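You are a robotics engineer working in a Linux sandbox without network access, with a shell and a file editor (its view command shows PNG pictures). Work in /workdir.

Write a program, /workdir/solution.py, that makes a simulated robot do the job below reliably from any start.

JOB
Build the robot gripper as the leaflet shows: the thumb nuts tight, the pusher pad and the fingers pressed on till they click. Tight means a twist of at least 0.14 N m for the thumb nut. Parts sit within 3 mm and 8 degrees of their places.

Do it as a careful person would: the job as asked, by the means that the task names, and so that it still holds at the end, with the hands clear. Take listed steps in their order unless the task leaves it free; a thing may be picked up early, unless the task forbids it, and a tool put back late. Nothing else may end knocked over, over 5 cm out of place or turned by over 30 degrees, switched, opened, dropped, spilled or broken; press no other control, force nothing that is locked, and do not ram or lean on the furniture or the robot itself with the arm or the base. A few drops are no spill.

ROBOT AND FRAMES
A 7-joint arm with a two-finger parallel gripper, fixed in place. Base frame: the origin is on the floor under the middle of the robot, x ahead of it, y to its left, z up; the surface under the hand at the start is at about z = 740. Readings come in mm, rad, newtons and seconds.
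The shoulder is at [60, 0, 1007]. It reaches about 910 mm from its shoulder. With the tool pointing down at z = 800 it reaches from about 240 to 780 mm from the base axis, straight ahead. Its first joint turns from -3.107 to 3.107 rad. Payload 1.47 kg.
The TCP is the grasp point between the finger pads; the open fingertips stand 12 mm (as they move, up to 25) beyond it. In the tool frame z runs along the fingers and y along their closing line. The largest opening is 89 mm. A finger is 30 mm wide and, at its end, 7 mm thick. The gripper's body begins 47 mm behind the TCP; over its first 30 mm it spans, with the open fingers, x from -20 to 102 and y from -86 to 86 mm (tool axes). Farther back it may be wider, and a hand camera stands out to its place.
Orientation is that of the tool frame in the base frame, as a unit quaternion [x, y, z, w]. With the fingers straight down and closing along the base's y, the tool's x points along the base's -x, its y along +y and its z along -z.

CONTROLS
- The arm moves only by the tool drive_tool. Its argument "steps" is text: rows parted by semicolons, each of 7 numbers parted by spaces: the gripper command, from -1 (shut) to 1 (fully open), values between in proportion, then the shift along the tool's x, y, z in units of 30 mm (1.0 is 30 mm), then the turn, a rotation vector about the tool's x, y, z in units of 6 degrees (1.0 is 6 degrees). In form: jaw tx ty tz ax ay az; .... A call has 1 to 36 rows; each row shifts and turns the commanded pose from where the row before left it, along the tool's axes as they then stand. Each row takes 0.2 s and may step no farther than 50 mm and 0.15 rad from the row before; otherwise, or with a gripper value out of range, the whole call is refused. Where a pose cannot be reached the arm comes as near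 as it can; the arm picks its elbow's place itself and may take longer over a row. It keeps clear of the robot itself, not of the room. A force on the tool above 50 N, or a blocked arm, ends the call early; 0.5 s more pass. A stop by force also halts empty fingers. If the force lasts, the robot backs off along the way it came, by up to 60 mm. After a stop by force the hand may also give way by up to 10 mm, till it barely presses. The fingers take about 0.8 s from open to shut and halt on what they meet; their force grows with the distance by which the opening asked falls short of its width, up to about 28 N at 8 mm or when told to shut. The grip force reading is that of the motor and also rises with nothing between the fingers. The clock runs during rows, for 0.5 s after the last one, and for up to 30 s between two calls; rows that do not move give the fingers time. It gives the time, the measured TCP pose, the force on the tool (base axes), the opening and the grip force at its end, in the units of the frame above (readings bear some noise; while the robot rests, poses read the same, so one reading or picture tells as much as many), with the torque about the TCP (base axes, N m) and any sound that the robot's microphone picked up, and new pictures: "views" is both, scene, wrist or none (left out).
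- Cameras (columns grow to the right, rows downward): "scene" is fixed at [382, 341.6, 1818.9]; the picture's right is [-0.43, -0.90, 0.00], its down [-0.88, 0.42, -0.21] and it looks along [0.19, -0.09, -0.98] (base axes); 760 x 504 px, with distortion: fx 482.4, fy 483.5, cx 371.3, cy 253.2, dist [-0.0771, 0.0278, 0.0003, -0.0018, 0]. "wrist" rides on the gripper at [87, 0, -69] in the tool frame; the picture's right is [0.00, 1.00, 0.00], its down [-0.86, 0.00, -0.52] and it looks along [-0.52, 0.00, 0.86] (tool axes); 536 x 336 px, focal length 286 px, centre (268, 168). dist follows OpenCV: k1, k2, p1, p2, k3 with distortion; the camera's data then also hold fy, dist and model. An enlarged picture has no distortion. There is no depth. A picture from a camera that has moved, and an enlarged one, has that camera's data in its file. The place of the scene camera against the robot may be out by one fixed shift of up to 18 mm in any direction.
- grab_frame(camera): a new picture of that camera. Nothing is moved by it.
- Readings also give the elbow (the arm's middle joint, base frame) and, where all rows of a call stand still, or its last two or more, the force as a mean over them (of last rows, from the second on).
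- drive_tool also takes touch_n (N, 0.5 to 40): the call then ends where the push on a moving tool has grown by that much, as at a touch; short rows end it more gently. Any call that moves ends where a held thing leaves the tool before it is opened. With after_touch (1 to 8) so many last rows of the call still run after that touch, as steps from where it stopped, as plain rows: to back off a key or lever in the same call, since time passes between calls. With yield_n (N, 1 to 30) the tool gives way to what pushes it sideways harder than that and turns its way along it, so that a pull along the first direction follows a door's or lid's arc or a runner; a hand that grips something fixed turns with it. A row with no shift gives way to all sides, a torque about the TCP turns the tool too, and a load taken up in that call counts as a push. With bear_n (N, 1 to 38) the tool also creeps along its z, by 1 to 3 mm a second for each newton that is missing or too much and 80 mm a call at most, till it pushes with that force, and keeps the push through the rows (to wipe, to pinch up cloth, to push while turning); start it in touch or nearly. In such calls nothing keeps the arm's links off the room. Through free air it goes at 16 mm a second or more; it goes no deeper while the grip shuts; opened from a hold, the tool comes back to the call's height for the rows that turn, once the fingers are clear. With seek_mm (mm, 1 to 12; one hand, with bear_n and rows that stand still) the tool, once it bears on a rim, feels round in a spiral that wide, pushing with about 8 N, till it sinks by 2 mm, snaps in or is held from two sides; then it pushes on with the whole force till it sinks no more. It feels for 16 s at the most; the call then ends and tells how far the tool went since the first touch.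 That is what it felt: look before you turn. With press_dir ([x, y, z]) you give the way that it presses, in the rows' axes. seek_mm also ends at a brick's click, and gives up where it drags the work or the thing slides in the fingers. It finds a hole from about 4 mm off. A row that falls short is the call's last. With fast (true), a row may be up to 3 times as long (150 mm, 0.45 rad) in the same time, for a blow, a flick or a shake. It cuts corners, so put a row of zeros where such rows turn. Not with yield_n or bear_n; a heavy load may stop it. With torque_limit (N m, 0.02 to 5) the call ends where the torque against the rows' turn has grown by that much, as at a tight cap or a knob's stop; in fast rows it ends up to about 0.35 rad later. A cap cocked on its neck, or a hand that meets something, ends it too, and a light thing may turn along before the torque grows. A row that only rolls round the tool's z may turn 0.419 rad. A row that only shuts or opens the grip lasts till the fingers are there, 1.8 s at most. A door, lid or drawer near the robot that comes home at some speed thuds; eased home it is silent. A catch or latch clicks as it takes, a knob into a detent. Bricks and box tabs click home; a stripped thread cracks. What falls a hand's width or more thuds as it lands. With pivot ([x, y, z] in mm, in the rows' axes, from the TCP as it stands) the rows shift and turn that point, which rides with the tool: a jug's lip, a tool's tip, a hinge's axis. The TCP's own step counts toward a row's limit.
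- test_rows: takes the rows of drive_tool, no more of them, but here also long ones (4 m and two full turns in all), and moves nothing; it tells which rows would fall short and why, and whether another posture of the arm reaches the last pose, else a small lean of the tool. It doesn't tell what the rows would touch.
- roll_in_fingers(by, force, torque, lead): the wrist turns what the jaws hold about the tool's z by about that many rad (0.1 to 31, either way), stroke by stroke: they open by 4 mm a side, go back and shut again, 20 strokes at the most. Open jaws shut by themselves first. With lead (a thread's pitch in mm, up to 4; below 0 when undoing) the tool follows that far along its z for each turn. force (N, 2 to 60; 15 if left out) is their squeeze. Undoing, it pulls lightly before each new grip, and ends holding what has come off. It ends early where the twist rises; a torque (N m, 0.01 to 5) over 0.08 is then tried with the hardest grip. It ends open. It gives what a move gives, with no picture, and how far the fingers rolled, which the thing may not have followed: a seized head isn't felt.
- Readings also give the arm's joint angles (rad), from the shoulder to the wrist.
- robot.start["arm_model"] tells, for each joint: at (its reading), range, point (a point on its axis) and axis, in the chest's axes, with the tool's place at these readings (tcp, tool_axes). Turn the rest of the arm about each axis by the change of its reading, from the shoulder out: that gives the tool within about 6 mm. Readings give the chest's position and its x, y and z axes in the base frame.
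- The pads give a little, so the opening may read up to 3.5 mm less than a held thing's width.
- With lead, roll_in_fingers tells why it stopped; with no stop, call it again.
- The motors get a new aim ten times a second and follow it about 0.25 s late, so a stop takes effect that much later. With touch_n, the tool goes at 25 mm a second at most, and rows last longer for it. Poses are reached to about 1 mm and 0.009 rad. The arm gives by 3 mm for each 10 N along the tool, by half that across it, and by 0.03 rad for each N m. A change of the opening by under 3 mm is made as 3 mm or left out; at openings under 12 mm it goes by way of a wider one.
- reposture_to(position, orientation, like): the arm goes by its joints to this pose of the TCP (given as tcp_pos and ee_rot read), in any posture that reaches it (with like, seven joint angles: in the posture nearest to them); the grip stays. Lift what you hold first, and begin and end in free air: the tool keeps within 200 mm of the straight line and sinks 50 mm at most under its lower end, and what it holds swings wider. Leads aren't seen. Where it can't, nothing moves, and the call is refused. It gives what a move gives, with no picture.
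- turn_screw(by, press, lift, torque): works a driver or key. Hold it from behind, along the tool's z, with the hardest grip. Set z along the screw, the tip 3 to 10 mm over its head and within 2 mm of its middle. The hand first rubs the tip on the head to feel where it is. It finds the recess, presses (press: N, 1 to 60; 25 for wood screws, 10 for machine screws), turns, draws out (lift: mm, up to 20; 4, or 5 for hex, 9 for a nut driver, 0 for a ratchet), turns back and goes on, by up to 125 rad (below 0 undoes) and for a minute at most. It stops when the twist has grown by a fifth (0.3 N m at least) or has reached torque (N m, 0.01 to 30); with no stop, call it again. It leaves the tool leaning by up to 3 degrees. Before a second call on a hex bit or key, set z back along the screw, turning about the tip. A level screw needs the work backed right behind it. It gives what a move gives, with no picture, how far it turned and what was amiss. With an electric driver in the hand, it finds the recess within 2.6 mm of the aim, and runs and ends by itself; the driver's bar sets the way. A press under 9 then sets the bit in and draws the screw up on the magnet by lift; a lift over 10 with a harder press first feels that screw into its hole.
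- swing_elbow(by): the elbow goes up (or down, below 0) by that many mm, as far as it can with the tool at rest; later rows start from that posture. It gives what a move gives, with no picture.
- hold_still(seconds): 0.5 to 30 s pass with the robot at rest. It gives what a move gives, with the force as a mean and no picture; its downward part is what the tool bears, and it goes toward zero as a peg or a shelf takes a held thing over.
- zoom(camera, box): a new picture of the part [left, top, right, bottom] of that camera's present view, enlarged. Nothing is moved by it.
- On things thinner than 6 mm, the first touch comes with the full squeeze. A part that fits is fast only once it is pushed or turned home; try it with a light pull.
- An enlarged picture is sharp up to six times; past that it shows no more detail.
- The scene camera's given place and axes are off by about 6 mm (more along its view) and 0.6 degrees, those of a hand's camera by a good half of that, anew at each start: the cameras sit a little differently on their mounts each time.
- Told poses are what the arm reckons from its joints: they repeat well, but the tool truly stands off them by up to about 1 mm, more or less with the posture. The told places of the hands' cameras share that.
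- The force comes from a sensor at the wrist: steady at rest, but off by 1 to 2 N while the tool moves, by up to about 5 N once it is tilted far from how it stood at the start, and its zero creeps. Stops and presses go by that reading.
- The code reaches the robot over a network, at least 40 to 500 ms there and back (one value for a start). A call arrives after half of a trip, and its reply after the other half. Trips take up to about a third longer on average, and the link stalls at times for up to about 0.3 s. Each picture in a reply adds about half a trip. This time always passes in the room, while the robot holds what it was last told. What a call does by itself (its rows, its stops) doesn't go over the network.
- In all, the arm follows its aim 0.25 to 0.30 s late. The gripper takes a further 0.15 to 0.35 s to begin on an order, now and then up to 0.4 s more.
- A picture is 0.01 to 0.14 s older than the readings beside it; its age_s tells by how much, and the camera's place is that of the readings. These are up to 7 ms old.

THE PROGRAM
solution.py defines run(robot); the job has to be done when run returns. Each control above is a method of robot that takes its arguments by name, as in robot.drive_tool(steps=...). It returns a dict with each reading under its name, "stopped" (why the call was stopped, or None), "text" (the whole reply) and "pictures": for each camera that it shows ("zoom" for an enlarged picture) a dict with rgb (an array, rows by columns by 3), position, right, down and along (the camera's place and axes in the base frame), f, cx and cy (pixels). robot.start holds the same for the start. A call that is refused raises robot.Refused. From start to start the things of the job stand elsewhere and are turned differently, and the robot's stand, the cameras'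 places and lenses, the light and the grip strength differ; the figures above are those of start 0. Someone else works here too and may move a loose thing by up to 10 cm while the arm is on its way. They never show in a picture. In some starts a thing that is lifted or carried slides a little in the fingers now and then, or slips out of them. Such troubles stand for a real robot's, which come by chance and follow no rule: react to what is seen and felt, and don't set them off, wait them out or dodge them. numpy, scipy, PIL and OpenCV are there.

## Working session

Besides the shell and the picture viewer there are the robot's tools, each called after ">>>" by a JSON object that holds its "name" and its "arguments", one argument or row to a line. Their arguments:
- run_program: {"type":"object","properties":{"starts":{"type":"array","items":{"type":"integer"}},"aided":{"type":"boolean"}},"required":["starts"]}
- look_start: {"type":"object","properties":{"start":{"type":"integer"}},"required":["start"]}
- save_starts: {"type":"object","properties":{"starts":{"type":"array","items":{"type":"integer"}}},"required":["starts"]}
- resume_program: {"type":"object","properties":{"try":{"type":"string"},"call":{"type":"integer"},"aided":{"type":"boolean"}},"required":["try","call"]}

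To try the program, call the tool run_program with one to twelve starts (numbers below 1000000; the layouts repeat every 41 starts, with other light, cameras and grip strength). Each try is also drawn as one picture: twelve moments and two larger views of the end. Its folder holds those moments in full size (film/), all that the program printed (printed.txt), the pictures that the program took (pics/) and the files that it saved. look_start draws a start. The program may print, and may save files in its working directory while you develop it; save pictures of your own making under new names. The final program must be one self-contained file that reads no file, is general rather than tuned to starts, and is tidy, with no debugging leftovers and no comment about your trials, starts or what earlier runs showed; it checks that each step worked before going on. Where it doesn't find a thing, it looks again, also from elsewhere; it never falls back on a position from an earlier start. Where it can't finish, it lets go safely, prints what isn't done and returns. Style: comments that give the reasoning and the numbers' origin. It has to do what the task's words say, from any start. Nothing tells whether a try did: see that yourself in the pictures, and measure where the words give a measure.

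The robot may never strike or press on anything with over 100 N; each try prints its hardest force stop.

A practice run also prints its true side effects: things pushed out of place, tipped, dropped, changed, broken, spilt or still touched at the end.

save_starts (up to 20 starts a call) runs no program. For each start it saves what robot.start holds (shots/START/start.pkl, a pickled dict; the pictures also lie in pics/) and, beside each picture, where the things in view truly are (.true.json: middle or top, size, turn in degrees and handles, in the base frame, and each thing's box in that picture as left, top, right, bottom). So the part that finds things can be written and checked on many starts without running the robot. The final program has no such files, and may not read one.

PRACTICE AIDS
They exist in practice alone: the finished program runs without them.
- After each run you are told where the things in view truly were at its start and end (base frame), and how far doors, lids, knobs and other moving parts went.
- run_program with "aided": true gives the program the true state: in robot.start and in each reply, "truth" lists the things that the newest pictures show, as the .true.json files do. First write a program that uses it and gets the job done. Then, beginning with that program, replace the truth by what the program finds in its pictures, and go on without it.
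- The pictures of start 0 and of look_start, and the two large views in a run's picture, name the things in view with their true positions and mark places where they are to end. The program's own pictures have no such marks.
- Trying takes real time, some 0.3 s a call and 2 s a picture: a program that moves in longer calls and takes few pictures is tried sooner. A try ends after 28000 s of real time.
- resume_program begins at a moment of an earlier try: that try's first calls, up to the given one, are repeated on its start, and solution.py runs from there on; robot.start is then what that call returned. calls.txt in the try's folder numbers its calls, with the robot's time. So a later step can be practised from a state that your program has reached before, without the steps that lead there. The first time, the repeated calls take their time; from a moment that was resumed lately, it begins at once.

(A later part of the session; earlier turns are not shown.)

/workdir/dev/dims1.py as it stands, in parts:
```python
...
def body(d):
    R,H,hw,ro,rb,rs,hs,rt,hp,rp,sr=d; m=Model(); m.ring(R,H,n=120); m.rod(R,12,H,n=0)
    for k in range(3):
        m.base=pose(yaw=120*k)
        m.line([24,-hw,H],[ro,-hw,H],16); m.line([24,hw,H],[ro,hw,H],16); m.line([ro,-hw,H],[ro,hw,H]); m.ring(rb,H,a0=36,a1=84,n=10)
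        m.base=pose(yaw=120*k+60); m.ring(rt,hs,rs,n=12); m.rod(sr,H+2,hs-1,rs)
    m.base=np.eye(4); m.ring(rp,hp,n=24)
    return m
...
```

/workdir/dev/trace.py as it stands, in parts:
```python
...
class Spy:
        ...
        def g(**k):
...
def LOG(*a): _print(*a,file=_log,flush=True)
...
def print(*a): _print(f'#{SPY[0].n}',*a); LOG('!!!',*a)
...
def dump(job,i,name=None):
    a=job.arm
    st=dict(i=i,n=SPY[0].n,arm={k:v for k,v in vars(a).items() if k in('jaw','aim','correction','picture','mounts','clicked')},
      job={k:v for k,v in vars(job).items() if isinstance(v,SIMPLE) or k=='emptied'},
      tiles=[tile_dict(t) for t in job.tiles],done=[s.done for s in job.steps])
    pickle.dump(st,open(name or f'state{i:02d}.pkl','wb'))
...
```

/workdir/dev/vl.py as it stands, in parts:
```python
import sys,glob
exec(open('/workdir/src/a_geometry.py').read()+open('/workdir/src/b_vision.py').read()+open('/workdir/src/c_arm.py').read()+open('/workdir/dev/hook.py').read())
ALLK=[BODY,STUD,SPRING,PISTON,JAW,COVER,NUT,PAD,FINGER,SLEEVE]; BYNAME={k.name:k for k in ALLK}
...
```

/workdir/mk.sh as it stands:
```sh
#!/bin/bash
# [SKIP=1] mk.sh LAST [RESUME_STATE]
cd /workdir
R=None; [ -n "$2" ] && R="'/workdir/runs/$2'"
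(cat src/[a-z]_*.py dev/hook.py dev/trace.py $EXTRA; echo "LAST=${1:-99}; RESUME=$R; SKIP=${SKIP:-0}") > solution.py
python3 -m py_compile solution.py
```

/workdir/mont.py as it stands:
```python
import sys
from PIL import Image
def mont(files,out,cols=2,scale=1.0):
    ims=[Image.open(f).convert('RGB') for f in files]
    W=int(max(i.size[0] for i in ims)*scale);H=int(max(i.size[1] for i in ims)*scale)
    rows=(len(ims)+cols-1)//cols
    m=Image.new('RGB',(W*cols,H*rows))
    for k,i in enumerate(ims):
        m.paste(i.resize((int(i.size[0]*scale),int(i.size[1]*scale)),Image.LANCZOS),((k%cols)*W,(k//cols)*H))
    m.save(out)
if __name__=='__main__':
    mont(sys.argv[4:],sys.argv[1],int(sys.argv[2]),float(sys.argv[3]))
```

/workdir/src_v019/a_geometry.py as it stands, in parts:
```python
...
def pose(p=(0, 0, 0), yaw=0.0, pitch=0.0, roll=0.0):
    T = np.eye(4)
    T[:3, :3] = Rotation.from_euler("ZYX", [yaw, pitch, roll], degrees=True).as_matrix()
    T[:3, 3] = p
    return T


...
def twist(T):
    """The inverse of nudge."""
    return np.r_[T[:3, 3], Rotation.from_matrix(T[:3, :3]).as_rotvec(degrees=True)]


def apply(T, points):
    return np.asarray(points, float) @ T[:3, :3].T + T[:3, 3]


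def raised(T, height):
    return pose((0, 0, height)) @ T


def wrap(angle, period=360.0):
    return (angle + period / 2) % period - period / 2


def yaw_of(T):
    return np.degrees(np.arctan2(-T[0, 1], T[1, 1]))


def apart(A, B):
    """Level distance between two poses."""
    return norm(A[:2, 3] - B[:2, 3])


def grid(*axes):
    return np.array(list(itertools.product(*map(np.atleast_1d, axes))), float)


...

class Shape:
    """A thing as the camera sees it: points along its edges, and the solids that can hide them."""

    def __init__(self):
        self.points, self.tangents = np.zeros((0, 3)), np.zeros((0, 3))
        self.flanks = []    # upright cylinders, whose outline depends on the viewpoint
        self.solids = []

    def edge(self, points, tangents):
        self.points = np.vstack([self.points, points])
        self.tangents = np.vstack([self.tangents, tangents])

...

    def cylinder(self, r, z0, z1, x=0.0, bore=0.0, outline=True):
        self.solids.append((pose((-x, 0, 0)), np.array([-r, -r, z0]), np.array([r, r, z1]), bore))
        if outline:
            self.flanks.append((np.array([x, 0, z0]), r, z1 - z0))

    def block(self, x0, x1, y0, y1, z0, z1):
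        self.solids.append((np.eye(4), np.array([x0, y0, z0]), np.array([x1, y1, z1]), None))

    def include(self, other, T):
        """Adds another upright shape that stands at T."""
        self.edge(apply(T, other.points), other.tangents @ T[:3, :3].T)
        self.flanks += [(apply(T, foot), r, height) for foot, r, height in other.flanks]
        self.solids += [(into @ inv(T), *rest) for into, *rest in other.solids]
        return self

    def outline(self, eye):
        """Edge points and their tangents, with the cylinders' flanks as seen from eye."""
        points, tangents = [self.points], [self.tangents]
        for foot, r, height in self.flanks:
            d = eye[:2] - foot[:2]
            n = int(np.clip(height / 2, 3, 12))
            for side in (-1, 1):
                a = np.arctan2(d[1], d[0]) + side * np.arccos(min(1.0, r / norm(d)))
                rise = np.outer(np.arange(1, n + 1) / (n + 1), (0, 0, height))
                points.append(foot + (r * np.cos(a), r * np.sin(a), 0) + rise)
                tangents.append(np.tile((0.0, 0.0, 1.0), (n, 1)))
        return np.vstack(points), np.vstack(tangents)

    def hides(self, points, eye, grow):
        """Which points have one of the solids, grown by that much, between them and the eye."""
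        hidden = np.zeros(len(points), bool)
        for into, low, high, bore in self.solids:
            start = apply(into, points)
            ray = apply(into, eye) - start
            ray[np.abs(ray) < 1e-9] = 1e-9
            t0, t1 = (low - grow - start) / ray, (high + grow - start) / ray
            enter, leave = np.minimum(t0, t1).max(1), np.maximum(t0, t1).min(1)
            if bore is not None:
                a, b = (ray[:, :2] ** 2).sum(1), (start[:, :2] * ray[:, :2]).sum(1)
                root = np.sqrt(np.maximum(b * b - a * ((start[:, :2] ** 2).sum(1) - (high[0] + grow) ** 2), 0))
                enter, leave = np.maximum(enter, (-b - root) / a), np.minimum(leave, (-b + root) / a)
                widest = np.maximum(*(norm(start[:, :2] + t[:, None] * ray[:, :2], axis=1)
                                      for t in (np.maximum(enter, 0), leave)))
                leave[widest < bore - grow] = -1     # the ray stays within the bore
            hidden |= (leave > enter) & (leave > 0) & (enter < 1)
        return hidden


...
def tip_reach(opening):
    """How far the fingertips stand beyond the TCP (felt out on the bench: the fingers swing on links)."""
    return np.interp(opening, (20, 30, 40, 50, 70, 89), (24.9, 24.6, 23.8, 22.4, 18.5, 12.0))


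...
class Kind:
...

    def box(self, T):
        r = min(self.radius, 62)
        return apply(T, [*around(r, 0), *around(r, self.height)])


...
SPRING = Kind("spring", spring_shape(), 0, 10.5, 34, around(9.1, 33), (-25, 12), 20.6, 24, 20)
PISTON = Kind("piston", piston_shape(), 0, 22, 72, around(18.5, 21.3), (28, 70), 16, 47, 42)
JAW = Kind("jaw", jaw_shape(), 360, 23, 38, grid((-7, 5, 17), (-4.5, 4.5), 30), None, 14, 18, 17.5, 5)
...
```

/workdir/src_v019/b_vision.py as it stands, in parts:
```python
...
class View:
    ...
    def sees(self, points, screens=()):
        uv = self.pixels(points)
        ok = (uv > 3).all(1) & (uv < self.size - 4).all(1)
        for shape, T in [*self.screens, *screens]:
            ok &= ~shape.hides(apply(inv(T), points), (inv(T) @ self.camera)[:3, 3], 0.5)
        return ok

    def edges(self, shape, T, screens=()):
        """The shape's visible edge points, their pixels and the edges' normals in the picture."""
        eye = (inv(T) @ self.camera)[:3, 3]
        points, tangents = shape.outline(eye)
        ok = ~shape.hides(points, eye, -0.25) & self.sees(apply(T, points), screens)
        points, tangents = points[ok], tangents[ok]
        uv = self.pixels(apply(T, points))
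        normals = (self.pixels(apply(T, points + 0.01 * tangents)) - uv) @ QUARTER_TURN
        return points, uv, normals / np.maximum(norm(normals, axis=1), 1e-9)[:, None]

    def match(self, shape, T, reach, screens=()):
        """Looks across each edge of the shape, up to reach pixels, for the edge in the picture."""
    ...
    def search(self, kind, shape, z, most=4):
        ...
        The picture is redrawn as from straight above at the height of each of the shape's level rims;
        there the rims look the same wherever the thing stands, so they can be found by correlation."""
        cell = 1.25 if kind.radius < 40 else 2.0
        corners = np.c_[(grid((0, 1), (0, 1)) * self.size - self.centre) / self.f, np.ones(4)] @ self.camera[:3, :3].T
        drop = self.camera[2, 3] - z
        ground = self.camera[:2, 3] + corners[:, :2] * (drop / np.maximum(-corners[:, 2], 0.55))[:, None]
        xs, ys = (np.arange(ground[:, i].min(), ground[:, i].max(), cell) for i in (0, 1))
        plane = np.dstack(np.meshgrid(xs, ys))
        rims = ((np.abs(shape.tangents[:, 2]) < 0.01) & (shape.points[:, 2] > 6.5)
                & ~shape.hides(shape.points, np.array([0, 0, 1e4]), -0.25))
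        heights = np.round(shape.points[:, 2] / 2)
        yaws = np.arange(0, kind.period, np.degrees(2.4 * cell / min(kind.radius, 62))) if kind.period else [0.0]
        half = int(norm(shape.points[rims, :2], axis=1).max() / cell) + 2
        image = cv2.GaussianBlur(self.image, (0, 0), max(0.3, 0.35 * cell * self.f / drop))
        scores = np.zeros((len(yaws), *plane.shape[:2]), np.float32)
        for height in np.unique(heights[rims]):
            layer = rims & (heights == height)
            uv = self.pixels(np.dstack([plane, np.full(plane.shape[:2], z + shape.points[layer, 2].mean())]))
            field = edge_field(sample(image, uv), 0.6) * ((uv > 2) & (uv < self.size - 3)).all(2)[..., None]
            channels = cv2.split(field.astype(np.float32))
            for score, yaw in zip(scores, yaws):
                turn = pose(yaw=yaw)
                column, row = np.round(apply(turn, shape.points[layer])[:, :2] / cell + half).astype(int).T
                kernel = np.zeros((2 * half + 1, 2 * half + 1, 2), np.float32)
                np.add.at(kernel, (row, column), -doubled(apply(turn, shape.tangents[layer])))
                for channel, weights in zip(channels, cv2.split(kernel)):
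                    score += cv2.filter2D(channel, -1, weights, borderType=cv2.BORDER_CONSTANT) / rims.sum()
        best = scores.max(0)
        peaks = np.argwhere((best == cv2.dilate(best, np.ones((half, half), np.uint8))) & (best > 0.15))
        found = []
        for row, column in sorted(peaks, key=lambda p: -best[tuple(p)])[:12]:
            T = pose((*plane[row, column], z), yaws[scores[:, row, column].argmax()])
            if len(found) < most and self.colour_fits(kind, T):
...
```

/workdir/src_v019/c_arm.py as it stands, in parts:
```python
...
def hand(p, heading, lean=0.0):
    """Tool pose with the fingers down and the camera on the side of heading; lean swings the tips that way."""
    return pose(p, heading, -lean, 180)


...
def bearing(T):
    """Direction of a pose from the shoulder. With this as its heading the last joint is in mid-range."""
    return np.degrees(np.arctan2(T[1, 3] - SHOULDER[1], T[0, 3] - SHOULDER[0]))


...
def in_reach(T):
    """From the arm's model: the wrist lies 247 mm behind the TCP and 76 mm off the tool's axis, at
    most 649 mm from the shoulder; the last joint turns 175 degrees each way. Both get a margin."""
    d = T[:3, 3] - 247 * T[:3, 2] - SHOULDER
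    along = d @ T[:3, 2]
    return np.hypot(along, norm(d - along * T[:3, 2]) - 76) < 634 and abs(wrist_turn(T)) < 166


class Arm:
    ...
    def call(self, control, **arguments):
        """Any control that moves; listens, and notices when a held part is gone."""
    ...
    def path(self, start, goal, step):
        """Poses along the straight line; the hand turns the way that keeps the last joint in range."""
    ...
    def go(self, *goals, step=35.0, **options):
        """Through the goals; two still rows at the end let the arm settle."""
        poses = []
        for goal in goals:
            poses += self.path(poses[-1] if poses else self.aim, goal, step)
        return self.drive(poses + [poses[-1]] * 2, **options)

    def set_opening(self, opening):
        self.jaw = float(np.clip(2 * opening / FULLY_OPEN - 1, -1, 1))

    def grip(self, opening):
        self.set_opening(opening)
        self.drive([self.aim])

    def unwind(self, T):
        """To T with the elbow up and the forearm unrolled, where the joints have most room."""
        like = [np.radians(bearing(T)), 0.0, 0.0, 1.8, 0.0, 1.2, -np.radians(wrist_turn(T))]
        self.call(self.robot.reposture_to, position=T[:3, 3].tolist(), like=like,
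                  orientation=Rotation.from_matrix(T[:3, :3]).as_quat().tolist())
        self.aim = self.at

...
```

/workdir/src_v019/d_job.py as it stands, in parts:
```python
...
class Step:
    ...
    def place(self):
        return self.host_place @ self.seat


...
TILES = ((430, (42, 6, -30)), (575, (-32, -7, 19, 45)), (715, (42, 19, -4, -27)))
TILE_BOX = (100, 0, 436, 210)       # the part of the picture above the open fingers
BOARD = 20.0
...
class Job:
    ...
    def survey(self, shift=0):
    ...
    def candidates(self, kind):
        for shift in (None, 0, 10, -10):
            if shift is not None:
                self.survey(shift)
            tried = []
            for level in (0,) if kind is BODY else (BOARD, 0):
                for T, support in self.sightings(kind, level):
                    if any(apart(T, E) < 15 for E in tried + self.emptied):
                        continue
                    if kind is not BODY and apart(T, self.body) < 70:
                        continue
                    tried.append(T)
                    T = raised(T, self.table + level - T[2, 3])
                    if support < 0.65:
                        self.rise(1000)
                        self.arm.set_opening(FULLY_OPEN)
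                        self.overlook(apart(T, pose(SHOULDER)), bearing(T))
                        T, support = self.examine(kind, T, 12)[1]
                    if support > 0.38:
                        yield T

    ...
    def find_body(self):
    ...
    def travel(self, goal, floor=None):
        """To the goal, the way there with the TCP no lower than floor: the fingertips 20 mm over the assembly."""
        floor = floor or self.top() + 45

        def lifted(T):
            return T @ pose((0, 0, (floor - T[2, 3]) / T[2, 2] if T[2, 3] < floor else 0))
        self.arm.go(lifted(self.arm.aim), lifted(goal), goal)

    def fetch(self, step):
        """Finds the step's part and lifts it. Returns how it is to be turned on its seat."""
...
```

```bash
cd /workdir && for a in "019_start8 210" "017_start10 546" "017_start10 597" "017_start8 533" "017_start8 615"; do set -- $a; f=runs/$1/trace.txt; echo "== $a"; n=$(grep -n "^  #$2 " $f | cut -d: -f1); (sed -n "$((n-8)),$((n))p" $f; sed -n "$((n+1)),$((n+45))p" $f | grep -E "^  v[0-9]+ " | head -5) | cut -c1-150 | grep -v plan; done; grep -l "#303 drive 17  t=1103" $(find runs -name trace.txt)
```

```text
== 019_start8 210
=== step 10 finger at call 204 real 552
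  #205 drive 20  t=390 p=[ 481.  -182.7  861.4] F=[0.  0.1 0.2] w=25.3  
  v053 finger sup=0.91 at=[ 482.21 -181.59  762.37] yaw=-67.0 d=[-0.81  0.41  0.    0.    0.    0.25] px/mm=4.3
  v054 finger sup=0.56 at=[ 482.17 -181.6   762.37] yaw=113.1 d=[ 0.82 -0.37  0.    0.    0.    0.39] px/mm=4.3
  #207 drive 11 {'touch_n': 5} t=394 p=[ 482.5 -182.6  790.9] F=[-0.2  0.2  0.4] w=25.3  
  #208 drive 1  t=396 p=[ 482.5 -182.6  790.9] F=[-0.1  0.1  0.4] w=16.0  
  #209 drive 4  t=397 p=[ 482.3 -181.8  820.8] F=[-0.1  0.   0. ] w=16.0  
  #210 drive 22  t=399 p=[ 506.4 -133.2  900.8] F=[-0.2  0.3  0.1] w=0.0 stopped in row 6: the held thing left the tool ['heard: thud']
  v055 body sup=0.52 at=[602.63  81.95 742.22] yaw=47.6 d=[-0.5  -0.1  -0.14  0.    0.   -0.05] px/mm=2.4
  v056 jaw sup=0.75 at=[627.13 108.81 790.28] yaw=47.2 d=[ 0.45  0.04  0.05  0.    0.   -0.36] px/mm=4.5
  v057 finger sup=0.11 at=[629.92 113.21 819.9 ] yaw=47.0 d=[ 0.13  0.94 -0.38  0.    0.   -0.24] px/mm=5.3
  v058 finger sup=0.89 at=[ 484.86 -173.42  762.37] yaw=-63.8 d=[-0.81  0.39  0.    0.    0.    0.16] px/mm=4.3
  v059 finger sup=0.53 at=[ 484.79 -173.46  762.37] yaw=116.6 d=[ 0.8  -0.31  0.    0.    0.    0.56] px/mm=4.3
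== 017_start10 546
  v122 sleeve sup=1.00 at=[539.94 -14.66 834.71] yaw=-110.3 d=[-0.08  0.55  0.18  0.    0.    0.  ] px/mm=9.0
=== step 14 sleeve at call 540 real 1592
  #541 drive 18  t=1030 p=[ 557.7 -316.1  866.2] F=[ 0.2 -0.3 -0.1] w=27.3  
  v123 sleeve sup=0.90 at=[ 560.2  -317.2   760.61] yaw=-0.0 d=[ 2.2 -1.4  0.   0.   0.   0. ] px/mm=4.4
  #543 drive 10 {'touch_n': 5} t=1034 p=[ 560.5 -316.8  796.1] F=[ 0.  -0.4  0. ] w=27.3  
  #544 drive 1  t=1035 p=[ 560.5 -316.8  796.1] F=[-0.1 -0.5 -0.2] w=18.0  
  #545 drive 5  t=1037 p=[ 560.2 -317.1  826.4] F=[-0.1  0.   0.1] w=18.0  
  #546 drive 16  t=1040 p=[ 574.6 -108.1  916.9] F=[ 0.1 -0.1 -0.3] w=0.0 stopped in row 10: the held thing left the tool ['heard: thud']
  v124 body sup=0.44 at=[551.14  17.63 740.49] yaw=-110.4 d=[-0.49 -0.55 -0.12  0.    0.   -0.06] px/mm=2.4
  v125 finger sup=0.69 at=[591.37  24.56 818.62] yaw=10.2 d=[-0.08  0.15  0.12  0.    0.    0.66] px/mm=5.4
  v126 sleeve sup=0.18 at=[581.66  23.59 832.56] yaw=10.2 d=[-2.73  0.77 -2.16  0.    0.   -0.  ] px/mm=9.0
  v127 sleeve sup=0.85 at=[ 567.96 -171.45  760.61] yaw=-0.0 d=[-1.63 -0.28  0.    0.    0.    0.  ] px/mm=4.4
  v128 sleeve sup=0.62 at=[584.54  23.77 880.32] yaw=9.7 d=[ 0.17 -0.35  0.   -0.54  0.76 -0.  ] px/mm=7.3
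== 017_start10 597
  v131 sleeve sup=0.82 at=[584.62  23.65 835.08] yaw=9.7 d=[ 0.24 -0.06  0.44  0.    0.    0.  ] px/mm=9.0
=== step 15 sleeve at call 591 real 1715
  #592 drive 16  t=1109 p=[ 515.6 -385.9  866.5] F=[ 0.1 -0.3 -0.3] w=26.7  
  v132 sleeve sup=0.90 at=[ 515.22 -389.17  760.61] yaw=-0.0 d=[ 0.41 -3.11  0.    0.    0.    0.  ] px/mm=4.4
  #594 drive 11 {'touch_n': 5} t=1113 p=[ 515.8 -389.3  795.7] F=[-0.3 -0.1 -0.3] w=26.7  
  #595 drive 1  t=1114 p=[ 515.8 -389.4  795.9] F=[-0.4 -0.4  0.1] w=17.7  
  #596 drive 5  t=1116 p=[ 515.2 -388.7  826.1] F=[-0.3  0.  -0.4] w=17.7  
  #597 drive 19  t=1118 p=[ 518.  -276.8  915.8] F=[-0.8 -0.3 -0.6] w=0.0 stopped in row 7: the held thing left the tool ['heard: thud']
  v133 body sup=0.44 at=[550.65  17.32 740.27] yaw=-110.2 d=[ 0.62 -0.14 -0.35  0.    0.    0.15] px/mm=2.0
  v134 finger sup=0.49 at=[524.72  48.61 818.26] yaw=129.4 d=[-0.27 -0.1  -0.    0.    0.   -0.41] px/mm=5.3
  v135 sleeve sup=0.07 at=[530.35  39.31 834.79] yaw=129.4 d=[-3.75  1.55  0.43  0.    0.   -0.  ] px/mm=9.0
  v136 sleeve sup=0.94 at=[ 516.14 -331.33  760.61] yaw=-0.0 d=[ 0.4  -1.52  0.    0.    0.    0.  ] px/mm=4.4
  v137 sleeve sup=0.64 at=[529.22  43.55 880.38] yaw=129.9 d=[ 0.14  0.19  0.    0.2  -0.17  0.  ] px/mm=7.2
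== 017_start8 533
=== step 4 jaw at call 527 real 1072
  #528 drive 12  t=884 p=[551.  377.7 875.1] F=[-0.3  0.3  0.5] w=22.4  
  v067 jaw sup=0.86 at=[550.25 382.8  762.23] yaw=-83.8 d=[-0.1  -0.65  0.    0.    0.    0.57] px/mm=3.8
  v068 jaw sup=0.74 at=[551.33 372.88 762.23] yaw=96.2 d=[0.12 0.55 0.   0.   0.   0.58] px/mm=3.7
  #530 drive 10 {'touch_n': 5} t=888 p=[550.3 377.6 805.3] F=[-0.5  0.2  0.7] w=22.4  
  #531 drive 1  t=889 p=[550.4 377.6 805.5] F=[-0.5  0.1  1.1] w=14.1  
  #532 drive 4  t=891 p=[550.8 377.2 835.2] F=[-0.4  0.6 -1.1] w=14.1  
  #533 drive 21  t=894 p=[555.5 232.3 908.6] F=[ 0.  -0.1  0.6] w=0.0 stopped in row 11: the held thing left the tool ['heard: thud']
  v069 body sup=0.74 at=[602.9   83.01 742.65] yaw=-72.1 d=[-0.78  0.04  0.42  0.    0.   -0.08] px/mm=1.9
  v070 jaw sup=0.16 at=[570.22  87.91 790.3 ] yaw=167.3 d=[-2.92  2.04 -0.35  0.    0.   -0.59] px/mm=4.5
  v071 jaw sup=0.76 at=[559.21 269.28 762.23] yaw=-126.2 d=[ 1.66 -1.47  0.    0.    0.   -0.33] px/mm=3.8
  v072 jaw sup=0.65 at=[553.31 261.23 762.23] yaw=53.9 d=[-1.63  1.53  0.    0.    0.   -0.29] px/mm=3.7
  v073 jaw sup=0.71 at=[567.46  91.33 865.54] yaw=168.1 d=[ 0.44 -0.87 -0.   -0.35 -0.1  -0.1 ] px/mm=3.9
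== 017_start8 615
  v084 thumb nut sup=0.83 at=[589.13 125.72 819.79] yaw=-72.1 d=[-0.09 -0.31  1.72  0.    0.    0.  ] px/mm=9.5
=== step 7 thumb nut at call 609 real 1290
  #610 drive 14  t=1039 p=[ 663.3 -199.9  860.7] F=[-0.7  0.3  0.5] w=28.3  
  v085 thumb nut sup=0.89 at=[ 662.37 -198.97  762.23] yaw=-0.0 d=[-1.82  1.08  0.    0.    0.    0.  ] px/mm=4.5
  #612 drive 10 {'touch_n': 5} t=1043 p=[ 661.9 -199.4  791.3] F=[-0.6  0.5  0.6] w=28.3  
  #613 drive 1  t=1044 p=[ 661.9 -199.4  791.4] F=[-0.7  0.5  0.5] w=19.9  
  #614 drive 4  t=1046 p=[ 662.8 -198.4  821.5] F=[-0.5  0.2  0.6] w=19.9  
  #615 drive 15  t=1048 p=[ 638.8 -134.   894. ] F=[-0.8  0.   0.6] w=0.0 stopped in row 6: the held thing left the tool ['heard: thud']
  v086 body sup=0.55 at=[602.89  82.92 741.95] yaw=-71.8 d=[-0.14 -0.85 -0.29  0.    0.    0.33] px/mm=2.0
  v087 stud sup=0.82 at=[572.03  49.23 805.98] yaw=48.2 d=[-0.68  0.55  0.03  0.    0.    0.  ] px/mm=9.0
  v088 thumb nut sup=0.09 at=[575.08  49.97 818.32] yaw=48.2 d=[ 2.58 -1.77  0.34  0.    0.    0.  ] px/mm=9.5
  v089 thumb nut sup=0.90 at=[ 662.49 -191.48  762.23] yaw=-0.0 d=[-1.28  1.86  0.    0.    0.    0.  ] px/mm=4.5
  v090 thumb nut sup=0.80 at=[572.39  49.45 865.87] yaw=48.3 d=[ 0.06  0.6   0.    0.23 -0.39  0.  ] px/mm=7.9
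runs/015_start3/trace.txt
```

```bash
cd /workdir && cat > dev/x2.py <<'E'

# experiment: let go of each part somewhere on its way, and see how it lands
def run(robot):
    SPY[0]=Spy(robot); job=Job(SPY[0]); arm=job.arm
    rng=np.random.default_rng(int(abs(robot.start['tcp_pos'][0]*1000+robot.start['tcp_pos'][1]*77)))
    job.find_body()
    for i,step in enumerate(job.steps):
        try:
            if not job.tiles: break
            turn=job.fetch(step)
            seat=job.body@step.place@turn
            hover=raised(seat,job.table+95+25-seat[2,3])@inv(job.held)
            up=arm.aim@pose((0,0,(hover[2,3]-arm.aim[2,3])/arm.aim[2,2]))
            poses=arm.path(arm.aim,up,35); poses+=arm.path(up,hover,35)
            far=[k for k,P in enumerate(poses) if apart(P,job.body)>150]
            k=int(rng.integers(2,max(3,min(9,far[-1] if far else 3))))
            poses=poses[:k+4]
            w=2*(step.kind.width+6)/89-1
            rows=[[(-1 if j<k-2 else w),*(twist(inv(A)@B)/(30,30,30,6,6,6))] for j,(A,B) in enumerate(zip([arm.aim,*poses],poses))]
            arm.load=None
            arm.call(job.robot.drive_tool,steps="; ".join(" ".join(f"{v:.5f}" for v in r) for r in rows)); arm.aim=arm.at; arm.jaw=w
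            LOG('drop',step.kind.name,k,job.origin[:3,3])
        except (Setback,Missing) as e:
            print(e); arm.load=None
    job.survey()
    for k,t in enumerate(job.tiles): cv2.imwrite(f'tile{k:02d}.jpg',t.rgb[...,::-1])
E
sed -i 's/for shift in (None, 0, 10, -10):/for shift in SHIFTS:/' src/d_job.py && sed -i 's/^TILE_BOX/SHIFTS = (None, 0, 10, -10)\nTILE_BOX/' src/d_job.py && cat >> dev/x2.py <<'E'
_fb=Job.find_body
def fb(job):
    global SHIFTS
    _fb(job); SHIFTS=(None,)
Job.find_body=fb
E
EXTRA=dev/x2.py ./mk.sh
```

```text
(no output)
```

>>> {"name": "run_program", "arguments": {
  "starts": [0,2,4,7]
}}

```text
start 0: the program ran to its end; ended at 374 s after 150 calls; force stops 0; side effects: none; picture: runs/020_start0/film.png
truly, at the start (base frame, mm): gripper body middle [655.0, 87.0, 780.0], turned -36.0 degrees; red spring middle [754.0, 341.0, 777.0], turned -86.0 degrees; piston middle [674.0, 336.0, 796.0], turned -86.0 degrees; base jaw middle [558.0, 509.0, 779.0], turned -86.0 degrees; grip sleeve middle [635.0, -133.0, 770.0], turned -95.0 degrees; base jaw middle [563.0, 424.0, 779.0], turned -86.0 degrees; grip sleeve middle [628.0, -218.0, 770.0], turned -95.0 degrees; base jaw middle [569.0, 339.0, 779.0], turned -86.0 degrees; grip sleeve middle [621.0, -303.0, 770.0], turned -95.0 degrees; gripper cover middle [695.0, 478.0, 770.0], turned -86.0 degrees; gripper finger middle [555.0, -127.0, 778.0], turned -95.0 degrees; thumb nut middle [715.0, -140.0, 767.0], turned -95.0 degrees; gripper finger middle [548.0, -211.0, 778.0], turned -95.0 degrees; thumb nut middle [707.0, -225.0, 767.0], turned -95.0 degrees; gripper finger middle [541.0, -296.0, 778.0], turned -95.0 degrees; thumb nut middle [700.0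, -309.0, 767.0], turned -95.0 degrees
truly, at the end (base frame, mm): gripper body middle [655.0, 87.0, 780.0], turned -36.0 degrees; red spring middle [722.0, 326.0, 770.0], turned -65.0 degrees; piston middle [674.0, 336.0, 796.0], turned -89.0 degrees; base jaw middle [574.0, 444.0, 779.0], turned -88.0 degrees; grip sleeve middle [636.0, -133.0, 770.0], turned -81.0 degrees; base jaw middle [566.0, 399.0, 779.0], turned -90.0 degrees; grip sleeve middle [626.0, -217.0, 770.0], turned -63.0 degrees; base jaw middle [585.0, 299.0, 779.0], turned -62.0 degrees; grip sleeve middle [621.0, -283.0, 770.0], turned -111.0 degrees; gripper cover middle [664.0, 456.0, 770.0], turned -87.0 degrees; gripper finger middle [555.0, -126.0, 778.0], turned -97.0 degrees; thumb nut middle [716.0, -140.0, 767.0], turned -74.0 degrees; gripper finger middle [511.0, -79.0, 758.0], turned -7.0 degrees; thumb nut middle [709.0, -226.0, 767.0], turned -115.0 degrees; gripper finger middle [553.0, -265.0, 778.0], turned -92.0 degrees; thumb nut middle [647.0, -295.0, 767.0], turned 48.0 degrees
#89 the fingers didn't get the pusher pad

start 2: the program ran to its end; ended at 341 s after 150 calls; force stops 0; side effects: none; picture: runs/020_start2/film.png
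truly, at the start (base frame, mm): gripper body middle [594.0, 172.0, 780.0], turned -177.0 degrees; red spring middle [648.0, 326.0, 777.0], turned -102.0 degrees; piston middle [569.0, 343.0, 796.0], turned -102.0 degrees; base jaw middle [503.0, 540.0, 779.0], turned -102.0 degrees; grip sleeve middle [502.0, -72.0, 770.0], turned -66.0 degrees; base jaw middle [486.0, 457.0, 779.0], turned -102.0 degrees; grip sleeve middle [537.0, -149.0, 770.0], turned -66.0 degrees; base jaw middle [468.0, 374.0, 779.0], turned -102.0 degrees; grip sleeve middle [573.0, -226.0, 770.0], turned -66.0 degrees; gripper cover middle [627.0, 474.0, 770.0], turned -102.0 degrees; gripper finger middle [429.0, -105.0, 778.0], turned -66.0 degrees; thumb nut middle [575.0, -39.0, 767.0], turned -66.0 degrees; gripper finger middle [465.0, -182.0, 778.0], turned -66.0 degrees; thumb nut middle [610.0, -116.0, 767.0], turned -66.0 degrees; gripper finger middle [500.0, -259.0, 778.0], turned -66.0 degrees; thumb nut middle [645.0, -193.0, 767.0], turned -66.0 degrees
truly, at the end (base frame, mm): gripper body middle [594.0, 172.0, 780.0], turned -177.0 degrees; red spring middle [646.0, 326.0, 777.0], turned -94.0 degrees; piston middle [592.0, 363.0, 796.0], turned -103.0 degrees; base jaw middle [506.0, 544.0, 779.0], turned -99.0 degrees; grip sleeve middle [506.0, -74.0, 770.0], turned -85.0 degrees; base jaw middle [505.0, 389.0, 779.0], turned -125.0 degrees; grip sleeve middle [538.0, -152.0, 770.0], turned -71.0 degrees; base jaw middle [467.0, 374.0, 779.0], turned -107.0 degrees; grip sleeve middle [574.0, -210.0, 770.0], turned -53.0 degrees; gripper cover middle [623.0, 473.0, 770.0], turned -102.0 degrees; gripper finger middle [467.0, -45.0, 778.0], turned -47.0 degrees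; thumb nut middle [575.0, -38.0, 767.0], turned -57.0 degrees; gripper finger middle [470.0, -160.0, 778.0], turned -51.0 degrees; thumb nut middle [610.0, -115.0, 767.0], turned -92.0 degrees; gripper finger middle [498.0, -257.0, 778.0], turned -66.0 degrees; thumb nut middle [637.0, -140.0, 767.0], turned -58.0 degrees
#45 the fingers didn't get the piston
#90 the pusher pad isn't where it was seen

start 4: the program ran to its end; ended at 333 s after 153 calls; force stops 0; side effects: none; picture: runs/020_start4/film.png
truly, at the start (base frame, mm): gripper body middle [555.0, 23.0, 780.0], turned -32.0 degrees; red spring middle [671.0, 233.0, 777.0], turned -84.0 degrees; piston middle [592.0, 225.0, 796.0], turned -84.0 degrees; base jaw middle [470.0, 394.0, 779.0], turned -84.0 degrees; grip sleeve middle [586.0, -225.0, 770.0], turned -103.0 degrees; base jaw middle [478.0, 310.0, 779.0], turned -84.0 degrees; grip sleeve middle [567.0, -308.0, 770.0], turned -103.0 degrees; base jaw middle [486.0, 225.0, 779.0], turned -84.0 degrees; grip sleeve middle [548.0, -390.0, 770.0], turned -103.0 degrees; gripper cover middle [608.0, 368.0, 770.0], turned -84.0 degrees; gripper finger middle [508.0, -207.0, 778.0], turned -103.0 degrees; thumb nut middle [664.0, -243.0, 767.0], turned -103.0 degrees; gripper finger middle [489.0, -290.0, 778.0], turned -103.0 degrees; thumb nut middle [645.0, -325.0, 767.0], turned -103.0 degrees; gripper finger middle [470.0, -373.0, 778.0], turned -103.0 degrees; thumb nut middle [626.0, -408.0, 767.0], turned -103.0 degrees
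truly, at the end (base frame, mm): gripper body middle [555.0, 23.0, 780.0], turned -32.0 degrees; red spring middle [671.0, 233.0, 777.0], turned -105.0 degrees; piston middle [592.0, 226.0, 796.0], turned -78.0 degrees; base jaw middle [470.0, 382.0, 779.0], turned -79.0 degrees; grip sleeve middle [588.0, -227.0, 770.0], turned -85.0 degrees; base jaw middle [480.0, 298.0, 773.0], turned 104.0 degrees; grip sleeve middle [569.0, -221.0, 770.0], turned -100.0 degrees; base jaw middle [488.0, 222.0, 779.0], turned -85.0 degrees; grip sleeve middle [554.0, -275.0, 770.0], turned -63.0 degrees; gripper cover middle [608.0, 369.0, 770.0], turned -84.0 degrees; gripper finger middle [507.0, -206.0, 778.0], turned -105.0 degrees; thumb nut middle [664.0, -241.0, 767.0], turned -78.0 degrees; gripper finger middle [497.0, -268.0, 778.0], turned -100.0 degrees; thumb nut middle [708.0, -193.0, 749.0], turned 114.0 degrees; gripper finger middle [473.0, -352.0, 778.0], turned -97.0 degrees; thumb nut middle [600.0, -305.0, 767.0], turned -87.0 degrees
#60 the jaw slipped out of the fingers

start 7: the program ran to its end; ended at 378 s after 150 calls; force stops 0; side effects: none; picture: runs/020_start7/film.png
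truly, at the start (base frame, mm): gripper body middle [511.0, -30.0, 780.0], turned -5.0 degrees; red spring middle [670.0, 187.0, 777.0], turned -100.0 degrees; piston middle [591.0, 201.0, 796.0], turned -100.0 degrees; base jaw middle [519.0, 396.0, 779.0], turned -100.0 degrees; grip sleeve middle [573.0, -247.0, 770.0], turned -102.0 degrees; base jaw middle [504.0, 312.0, 779.0], turned -100.0 degrees; grip sleeve middle [555.0, -330.0, 770.0], turned -102.0 degrees; base jaw middle [490.0, 229.0, 779.0], turned -100.0 degrees; grip sleeve middle [538.0, -413.0, 770.0], turned -102.0 degrees; gripper cover middle [645.0, 333.0, 770.0], turned -100.0 degrees; gripper finger middle [495.0, -230.0, 778.0], turned -102.0 degrees; thumb nut middle [651.0, -264.0, 767.0], turned -102.0 degrees; gripper finger middle [477.0, -313.0, 778.0], turned -102.0 degrees; thumb nut middle [634.0, -347.0, 767.0], turned -102.0 degrees; gripper finger middle [459.0, -397.0, 778.0], turned -102.0 degrees; thumb nut middle [616.0, -430.0, 767.0], turned -102.0 degrees
truly, at the end (base frame, mm): gripper body middle [511.0, -30.0, 780.0], turned -5.0 degrees; red spring middle [672.0, 187.0, 777.0], turned -89.0 degrees; piston middle [626.0, 212.0, 796.0], turned -97.0 degrees; grip sleeve middle [572.0, -247.0, 770.0], turned -84.0 degrees; grip sleeve middle [556.0, -321.0, 770.0], turned -93.0 degrees; base jaw middle [485.0, 226.0, 779.0], turned -100.0 degrees; grip sleeve middle [531.0, -292.0, 770.0], turned -92.0 degrees; gripper cover middle [645.0, 333.0, 770.0], turned -101.0 degrees; gripper finger middle [493.0, -228.0, 778.0], turned -97.0 degrees; thumb nut middle [648.0, -262.0, 767.0], turned -84.0 degrees; gripper finger middle [490.0, -298.0, 778.0], turned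 -81.0 degrees; thumb nut middle [614.0, -364.0, 767.0], turned 15.0 degrees; gripper finger middle [458.0, -389.0, 778.0], turned -102.0 degrees; thumb nut middle [589.0, -297.0, 769.0], turned 148.0 degrees; pusher pad middle [552.0, 257.0, 768.0], turned -102.0 degrees; gripper fittings board middle [555.0, -330.0, 750.0], turned -102.0 degrees
#39 the piston isn't where it was seen
```

```bash
cd /workdir && python3 mont.py /tmp/m.png 3 0.9 runs/020_start0/tile0{3,4,5,6,7,8}.jpg runs/020_start4/tile0{3,6,4}.jpg
```

```text
(no output)
```

View /tmp/m.png

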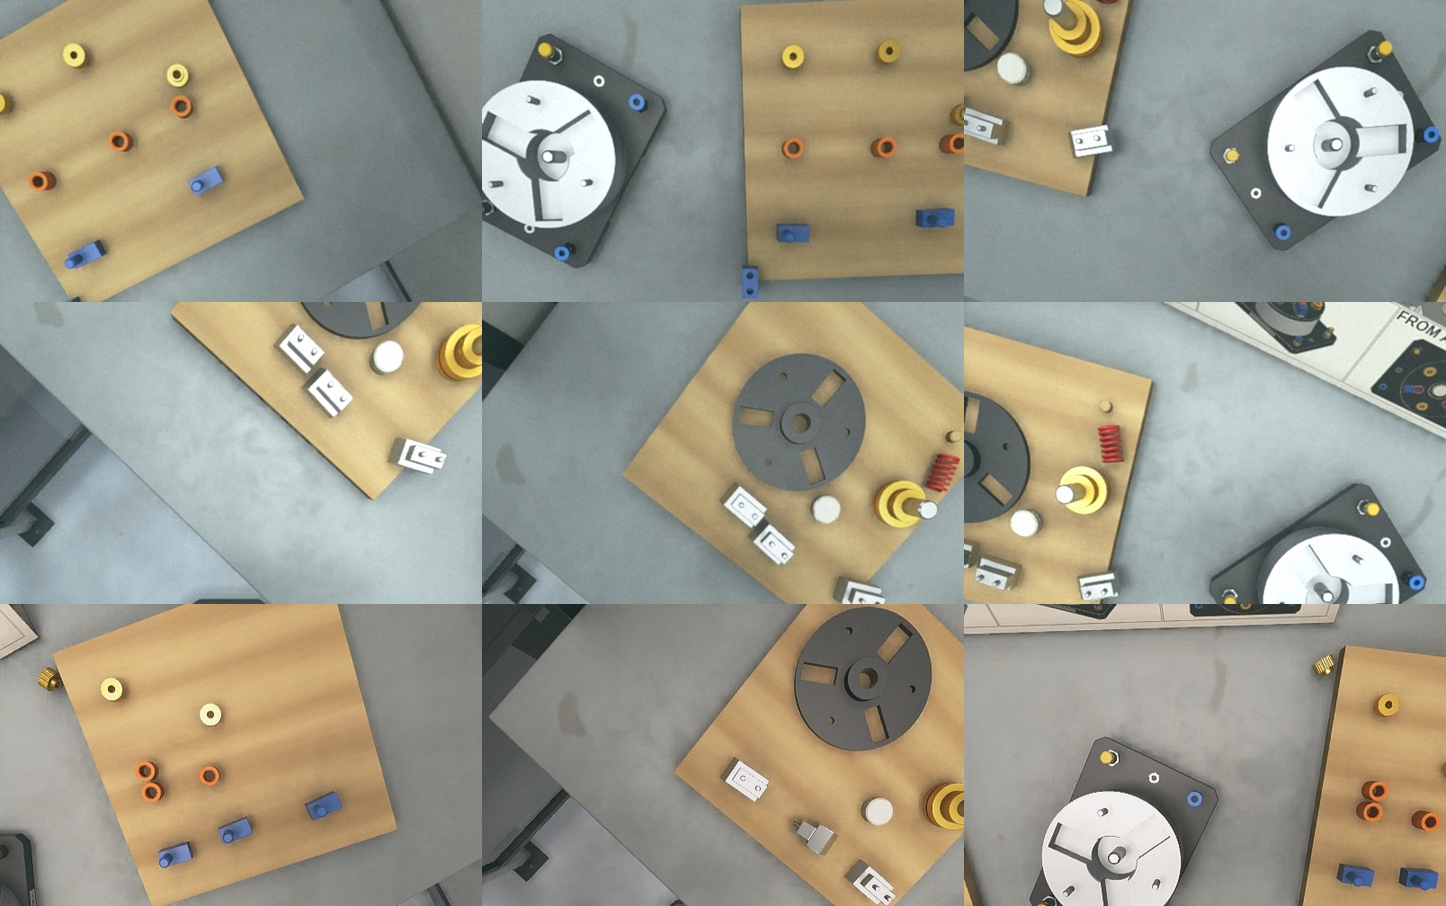

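```bash
cd /workdir && cat > dev/sup.py <<'E'
import sys,re,glob,collections,numpy as np
S=collections.defaultdict(list)
for d in sys.argv[1:]:
    L=open(d+'/trace.txt').read().split('\n'); grp=[]
    for i,l in enumerate(L):
        m=re.match(r'  v\d+ ([a-z ]+) sup=([\d.]+) at=\[([^\]]*)\]',l)
        if m: grp.append((m[1],float(m[2]),float(m[3].split()[2])))
        elif grp:
            k,s,z=max(grp,key=lambda g:g[1])
            if l.startswith('  plan'): S['pick',k].append(s)
            elif l.startswith('  held'): S['held',k].append(s)
            elif l.startswith('=== step') or l.startswith('END'): S['sits',grp[-1][0]].append(grp[-1][1])
            grp=[]
for k in sorted(S): print(k,len(S[k]),np.round(sorted(S[k])[:4],2),np.median(S[k]))
E
python3 dev/sup.py runs/019_start* runs/017_start*; grep -E "^  v[0-9]+ (piston|pusher)|!!!" runs/020_start{0,2,7}/trace.txt | cut -c1-150
```

```text
('held', 'cover') 17 [0.27 0.41 0.45 0.46] 0.67
('held', 'finger') 48 [0.16 0.34 0.36 0.46] 0.67
('held', 'jaw') 48 [0.54 0.58 0.61 0.65] 0.79
('held', 'piston') 16 [0.61 0.62 0.65 0.66] 0.68
('held', 'pusher pad') 16 [0.77 0.78 0.79 0.79] 0.85
('held', 'sleeve') 42 [0.54 0.61 0.62 0.64] 0.73
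('held', 'spring') 16 [0.48 0.49 0.5  0.52] 0.585
('held', 'thumb nut') 48 [0.6  0.6  0.63 0.68] 0.82
('pick', 'cover') 17 [0.67 0.7  0.8  0.82] 0.84
('pick', 'finger') 48 [0.72 0.76 0.77 0.78] 0.865
('pick', 'jaw') 59 [0.49 0.49 0.54 0.55] 0.79
('pick', 'piston') 16 [0.62 0.68 0.68 0.69] 0.725
('pick', 'pusher pad') 16 [0.57 0.62 0.63 0.64] 0.69
('pick', 'sleeve') 44 [0.85 0.85 0.86 0.87] 0.92
('pick', 'spring') 16 [0.65 0.66 0.66 0.69] 0.76
('pick', 'thumb nut') 49 [0.68 0.69 0.71 0.72] 0.81
('sits', 'cover') 16 [0.49 0.56 0.57 0.58] 0.64
('sits', 'finger') 44 [0.46 0.52 0.62 0.66] 0.83
('sits', 'jaw') 48 [0.57 0.62 0.64 0.65] 0.755
('sits', 'piston') 16 [0.55 0.58 0.68 0.72] 0.765
('sits', 'pusher pad') 16 [0.69 0.69 0.69 0.7 ] 0.745
('sits', 'sleeve') 28 [0.82 0.87 0.87 0.89] 0.99
('sits', 'spring') 16 [0.67 0.71 0.73 0.75] 0.78
('sits', 'thumb nut') 48 [0.74 0.76 0.76 0.77] 0.895
runs/020_start0/trace.txt:  v006 piston sup=0.72 at=[673.75 336.04 761.16] yaw=-0.0 d=[0.62 0.66 0.   0.   0.   0.  ] px/mm=2.4
runs/020_start0/trace.txt:  v017 pusher pad sup=0.72 at=[623.74 382.72 761.16] yaw=-0.0 d=[-0.68 -0.54  0.    0.    0.    0.  ] px/mm=4.1
runs/020_start0/trace.txt:!!! the fingers didn't get the pusher pad
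runs/020_start2/trace.txt:  v009 piston sup=0.68 at=[568.99 342.09 760.95] yaw=-0.0 d=[-0.73 -2.    0.    0.    0.    0.  ] px/mm=2.4
runs/020_start2/trace.txt:!!! the fingers didn't get the piston
runs/020_start2/trace.txt:  v020 pusher pad sup=0.04 at=[525.33 406.28 760.95] yaw=-0.0 d=[-6.96  4.78  0.    0.    0.    0.  ] px/mm=4.1
runs/020_start2/trace.txt:!!! the pusher pad isn't where it was seen
runs/020_start7/trace.txt:  v006 piston sup=0.04 at=[591.27 206.52 761.18] yaw=-0.0 d=[0.11 4.6  0.   0.   0.   0.  ] px/mm=2.4
runs/020_start7/trace.txt:!!! the piston isn't where it was seen
runs/020_start7/trace.txt:  v017 pusher pad sup=0.63 at=[553.16 257.97 761.18] yaw=-0.0 d=[-0.53 -1.    0.    0.    0.    0.  ] px/mm=4.1
```

```bash
cd /workdir && python3 - <<'E'
import re
p='src/a_geometry.py'; s=open(p).read()
a=s.index('class Shape:'); b=s.index('    def edge(self')
s=s[:a]+'''Solid = namedtuple("Solid", "into low high bore outlined")     # a box, or with a bore (0 too) a cylinder


class Shape:
    """A thing as the camera sees it: points along its edges, and the solids that can hide them."""

    def __init__(self):
        self.points, self.tangents, self.solids = np.zeros((0, 3)), np.zeros((0, 3)), []

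'''+s[b:]
a=s.index('    def cylinder(self'); b=s.index('    def hides(self')
s=s[:a]+'''    def cylinder(self, r, z0, z1, x=0.0, bore=0.0, outline=True):
        self.solids.append(Solid(pose((-x, 0, 0)), np.array([-r, -r, z0]), np.array([r, r, z1]), bore, outline))

    def block(self, x0, x1, y0, y1, z0, z1):
        self.solids.append(Solid(pose(), np.array([x0, y0, z0]), np.array([x1, y1, z1]), None, False))

    def include(self, other, T):
        """Adds another shape that lies at T."""
        self.edge(apply(T, other.points), other.tangents @ T[:3, :3].T)
        self.solids += [solid._replace(into=solid.into @ inv(T)) for solid in other.solids]
        return self

    def outline(self, eye):
        """The edge points that eye can see and their tangents, with the cylinders' flanks as seen from there."""
        points, tangents = [self.points], [self.tangents]
        for into, low, high, *_ in (solid for solid in self.solids if solid.outlined):
            r, (x, y, _) = high[0], apply(into, eye)
            zs = np.linspace(low[2], high[2], int(np.clip((high[2] - low[2]) / 2, 3, 12)) + 2)[1:-1]
            for a in np.arctan2(y, x) + np.array([-1, 1]) * np.arccos(r / max(r, np.hypot(x, y))):
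                points.append(apply(inv(into), grid(r * np.cos(a), r * np.sin(a), zs)))
                tangents.append(np.tile(into[2, :3], (len(zs), 1)))
        points, tangents = np.vstack(points), np.vstack(tangents)
        visible = ~self.hides(points, eye, -0.25)
        return points[visible], tangents[visible]

'''+s[b:]
s=s.replace("for into, low, high, bore in self.solids:","for into, low, high, bore, _ in self.solids:")
s=s.replace('''    def box(self, T):''','''    def fallen(self):
        """The ways in which it can lie on its side, each as a kind of its own whose x points to the part's top."""
        kinds = []
        for spin in (0, 90, 180, 270) if self.period else (0,):
            rest = pose((-self.height / 2, 0, 0), pitch=90) @ pose(yaw=spin)
            low, high = (bound(apply(rest, self.shape.points), 0) for bound in (np.min, np.max))
            width, top = (high - low)[1:]
            kinds.append(Kind(f"fallen {self.name}", Shape().include(self.shape, raised(rest, -low[2])), 360,
                              np.hypot(self.height, width) / 2, top,
                              grid(np.array([6, 9, 12]) - self.height / 2, (-2, 2), top), self.hue, width))
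        return kinds

    def box(self, T):''')
open(p,'w').write(s)
p='src/b_vision.py'; s=open(p).read()
s=s.replace('''        ok = ~shape.hides(points, eye, -0.25) & self.sees(apply(T, points), screens)''','''        ok = self.sees(apply(T, points), screens)''')
s=s.replace('''        rims = ((np.abs(shape.tangents[:, 2]) < 0.01) & (shape.points[:, 2] > 6.5)
                & ~shape.hides(shape.points, np.array([0, 0, 1e4]), -0.25))
        heights = np.round(shape.points[:, 2] / 2)
''','''        points, tangents = shape.outline((0, 0, 1e4))
        rims = (np.abs(tangents[:, 2]) < 0.7) & (points[:, 2] > 6.5)
        heights = np.round(points[:, 2] / 3)
''').replace("norm(shape.points[rims, :2]","norm(points[rims, :2]").replace("z + shape.points[layer, 2].mean()","z + points[layer, 2].mean()").replace("apply(turn, shape.points[layer])","apply(turn, points[layer])").replace("apply(turn, shape.tangents[layer])","apply(turn, tangents[layer])")
open(p,'w').write(s)
E
cat > dev/x3.py <<'E'

# experiment: lay the parts on their sides
def lay(job,step,rng,cross,twice=False):
    arm=job.arm; kind=step.kind
    T=next(job.candidates(kind)); job.emptied.append(T)
    w=kind.width if not cross else 29.7
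    if kind is PISTON: w=43.5
    yaw=(yaw_of(T)+90*cross+180*rng.integers(2)) if kind.period else bearing(T)
    if abs(wrap(yaw-bearing(T)))>150: yaw+=180
    pick=hand(apply(T,(kind.middle,0,(4 if kind is not JAW else 18)+tip_reach(w)+(12 if kind is SPRING else 0))),yaw)
    if not in_reach(pick): LOG('unreach',kind.name); return
    arm.set_opening(w+12); job.travel(raised(pick,60)); arm.go(pick,step=10,touch_n=5); arm.grip(0); arm.go(raised(pick,70))
    h=bearing(T)+rng.uniform(-70,70)
    put=hand(T[:3,3]+(0,0,38+(8 if kind in(JAW,PISTON) else 0)),h,68)
    put=pose(apply(pose(yaw=h),(-24,0,0)))@put
    arm.go(raised(put,70)); arm.go(put,step=6,touch_n=4); arm.grip(w+12); arm.go(raised(arm.aim,90)); arm.unwind(hand(T[:3,3]+(-60,0,200),bearing(T),20))
def run(robot):
    SPY[0]=Spy(robot); job=Job(SPY[0]); arm=job.arm
    rng=np.random.default_rng(int(abs(robot.start['tcp_pos'][0]*1000+robot.start['tcp_pos'][1]*77)))
    job.find_body()
    for i,cross in ((1,0),(0,0),(2,0),(3,1),(9,0),(6,0),(7,0),(10,0),(11,1),(12,1),(13,0),(14,0)):
        try: lay(job,job.steps[i],rng,cross)
        except (Setback,Missing,StopIteration) as e: print(e); arm.load=None
    job.survey()
    for k,t in enumerate(job.tiles): cv2.imwrite(f'tile{k:02d}.jpg',t.rgb[...,::-1])
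    dump(job,0,'laid.pkl'); print('laid')
_fb=Job.find_body
def fb(job):
    global SHIFTS
    _fb(job); SHIFTS=(None,)
Job.find_body=fb
E
EXTRA=dev/x3.py ./mk.sh
```

```text
(no output)
```

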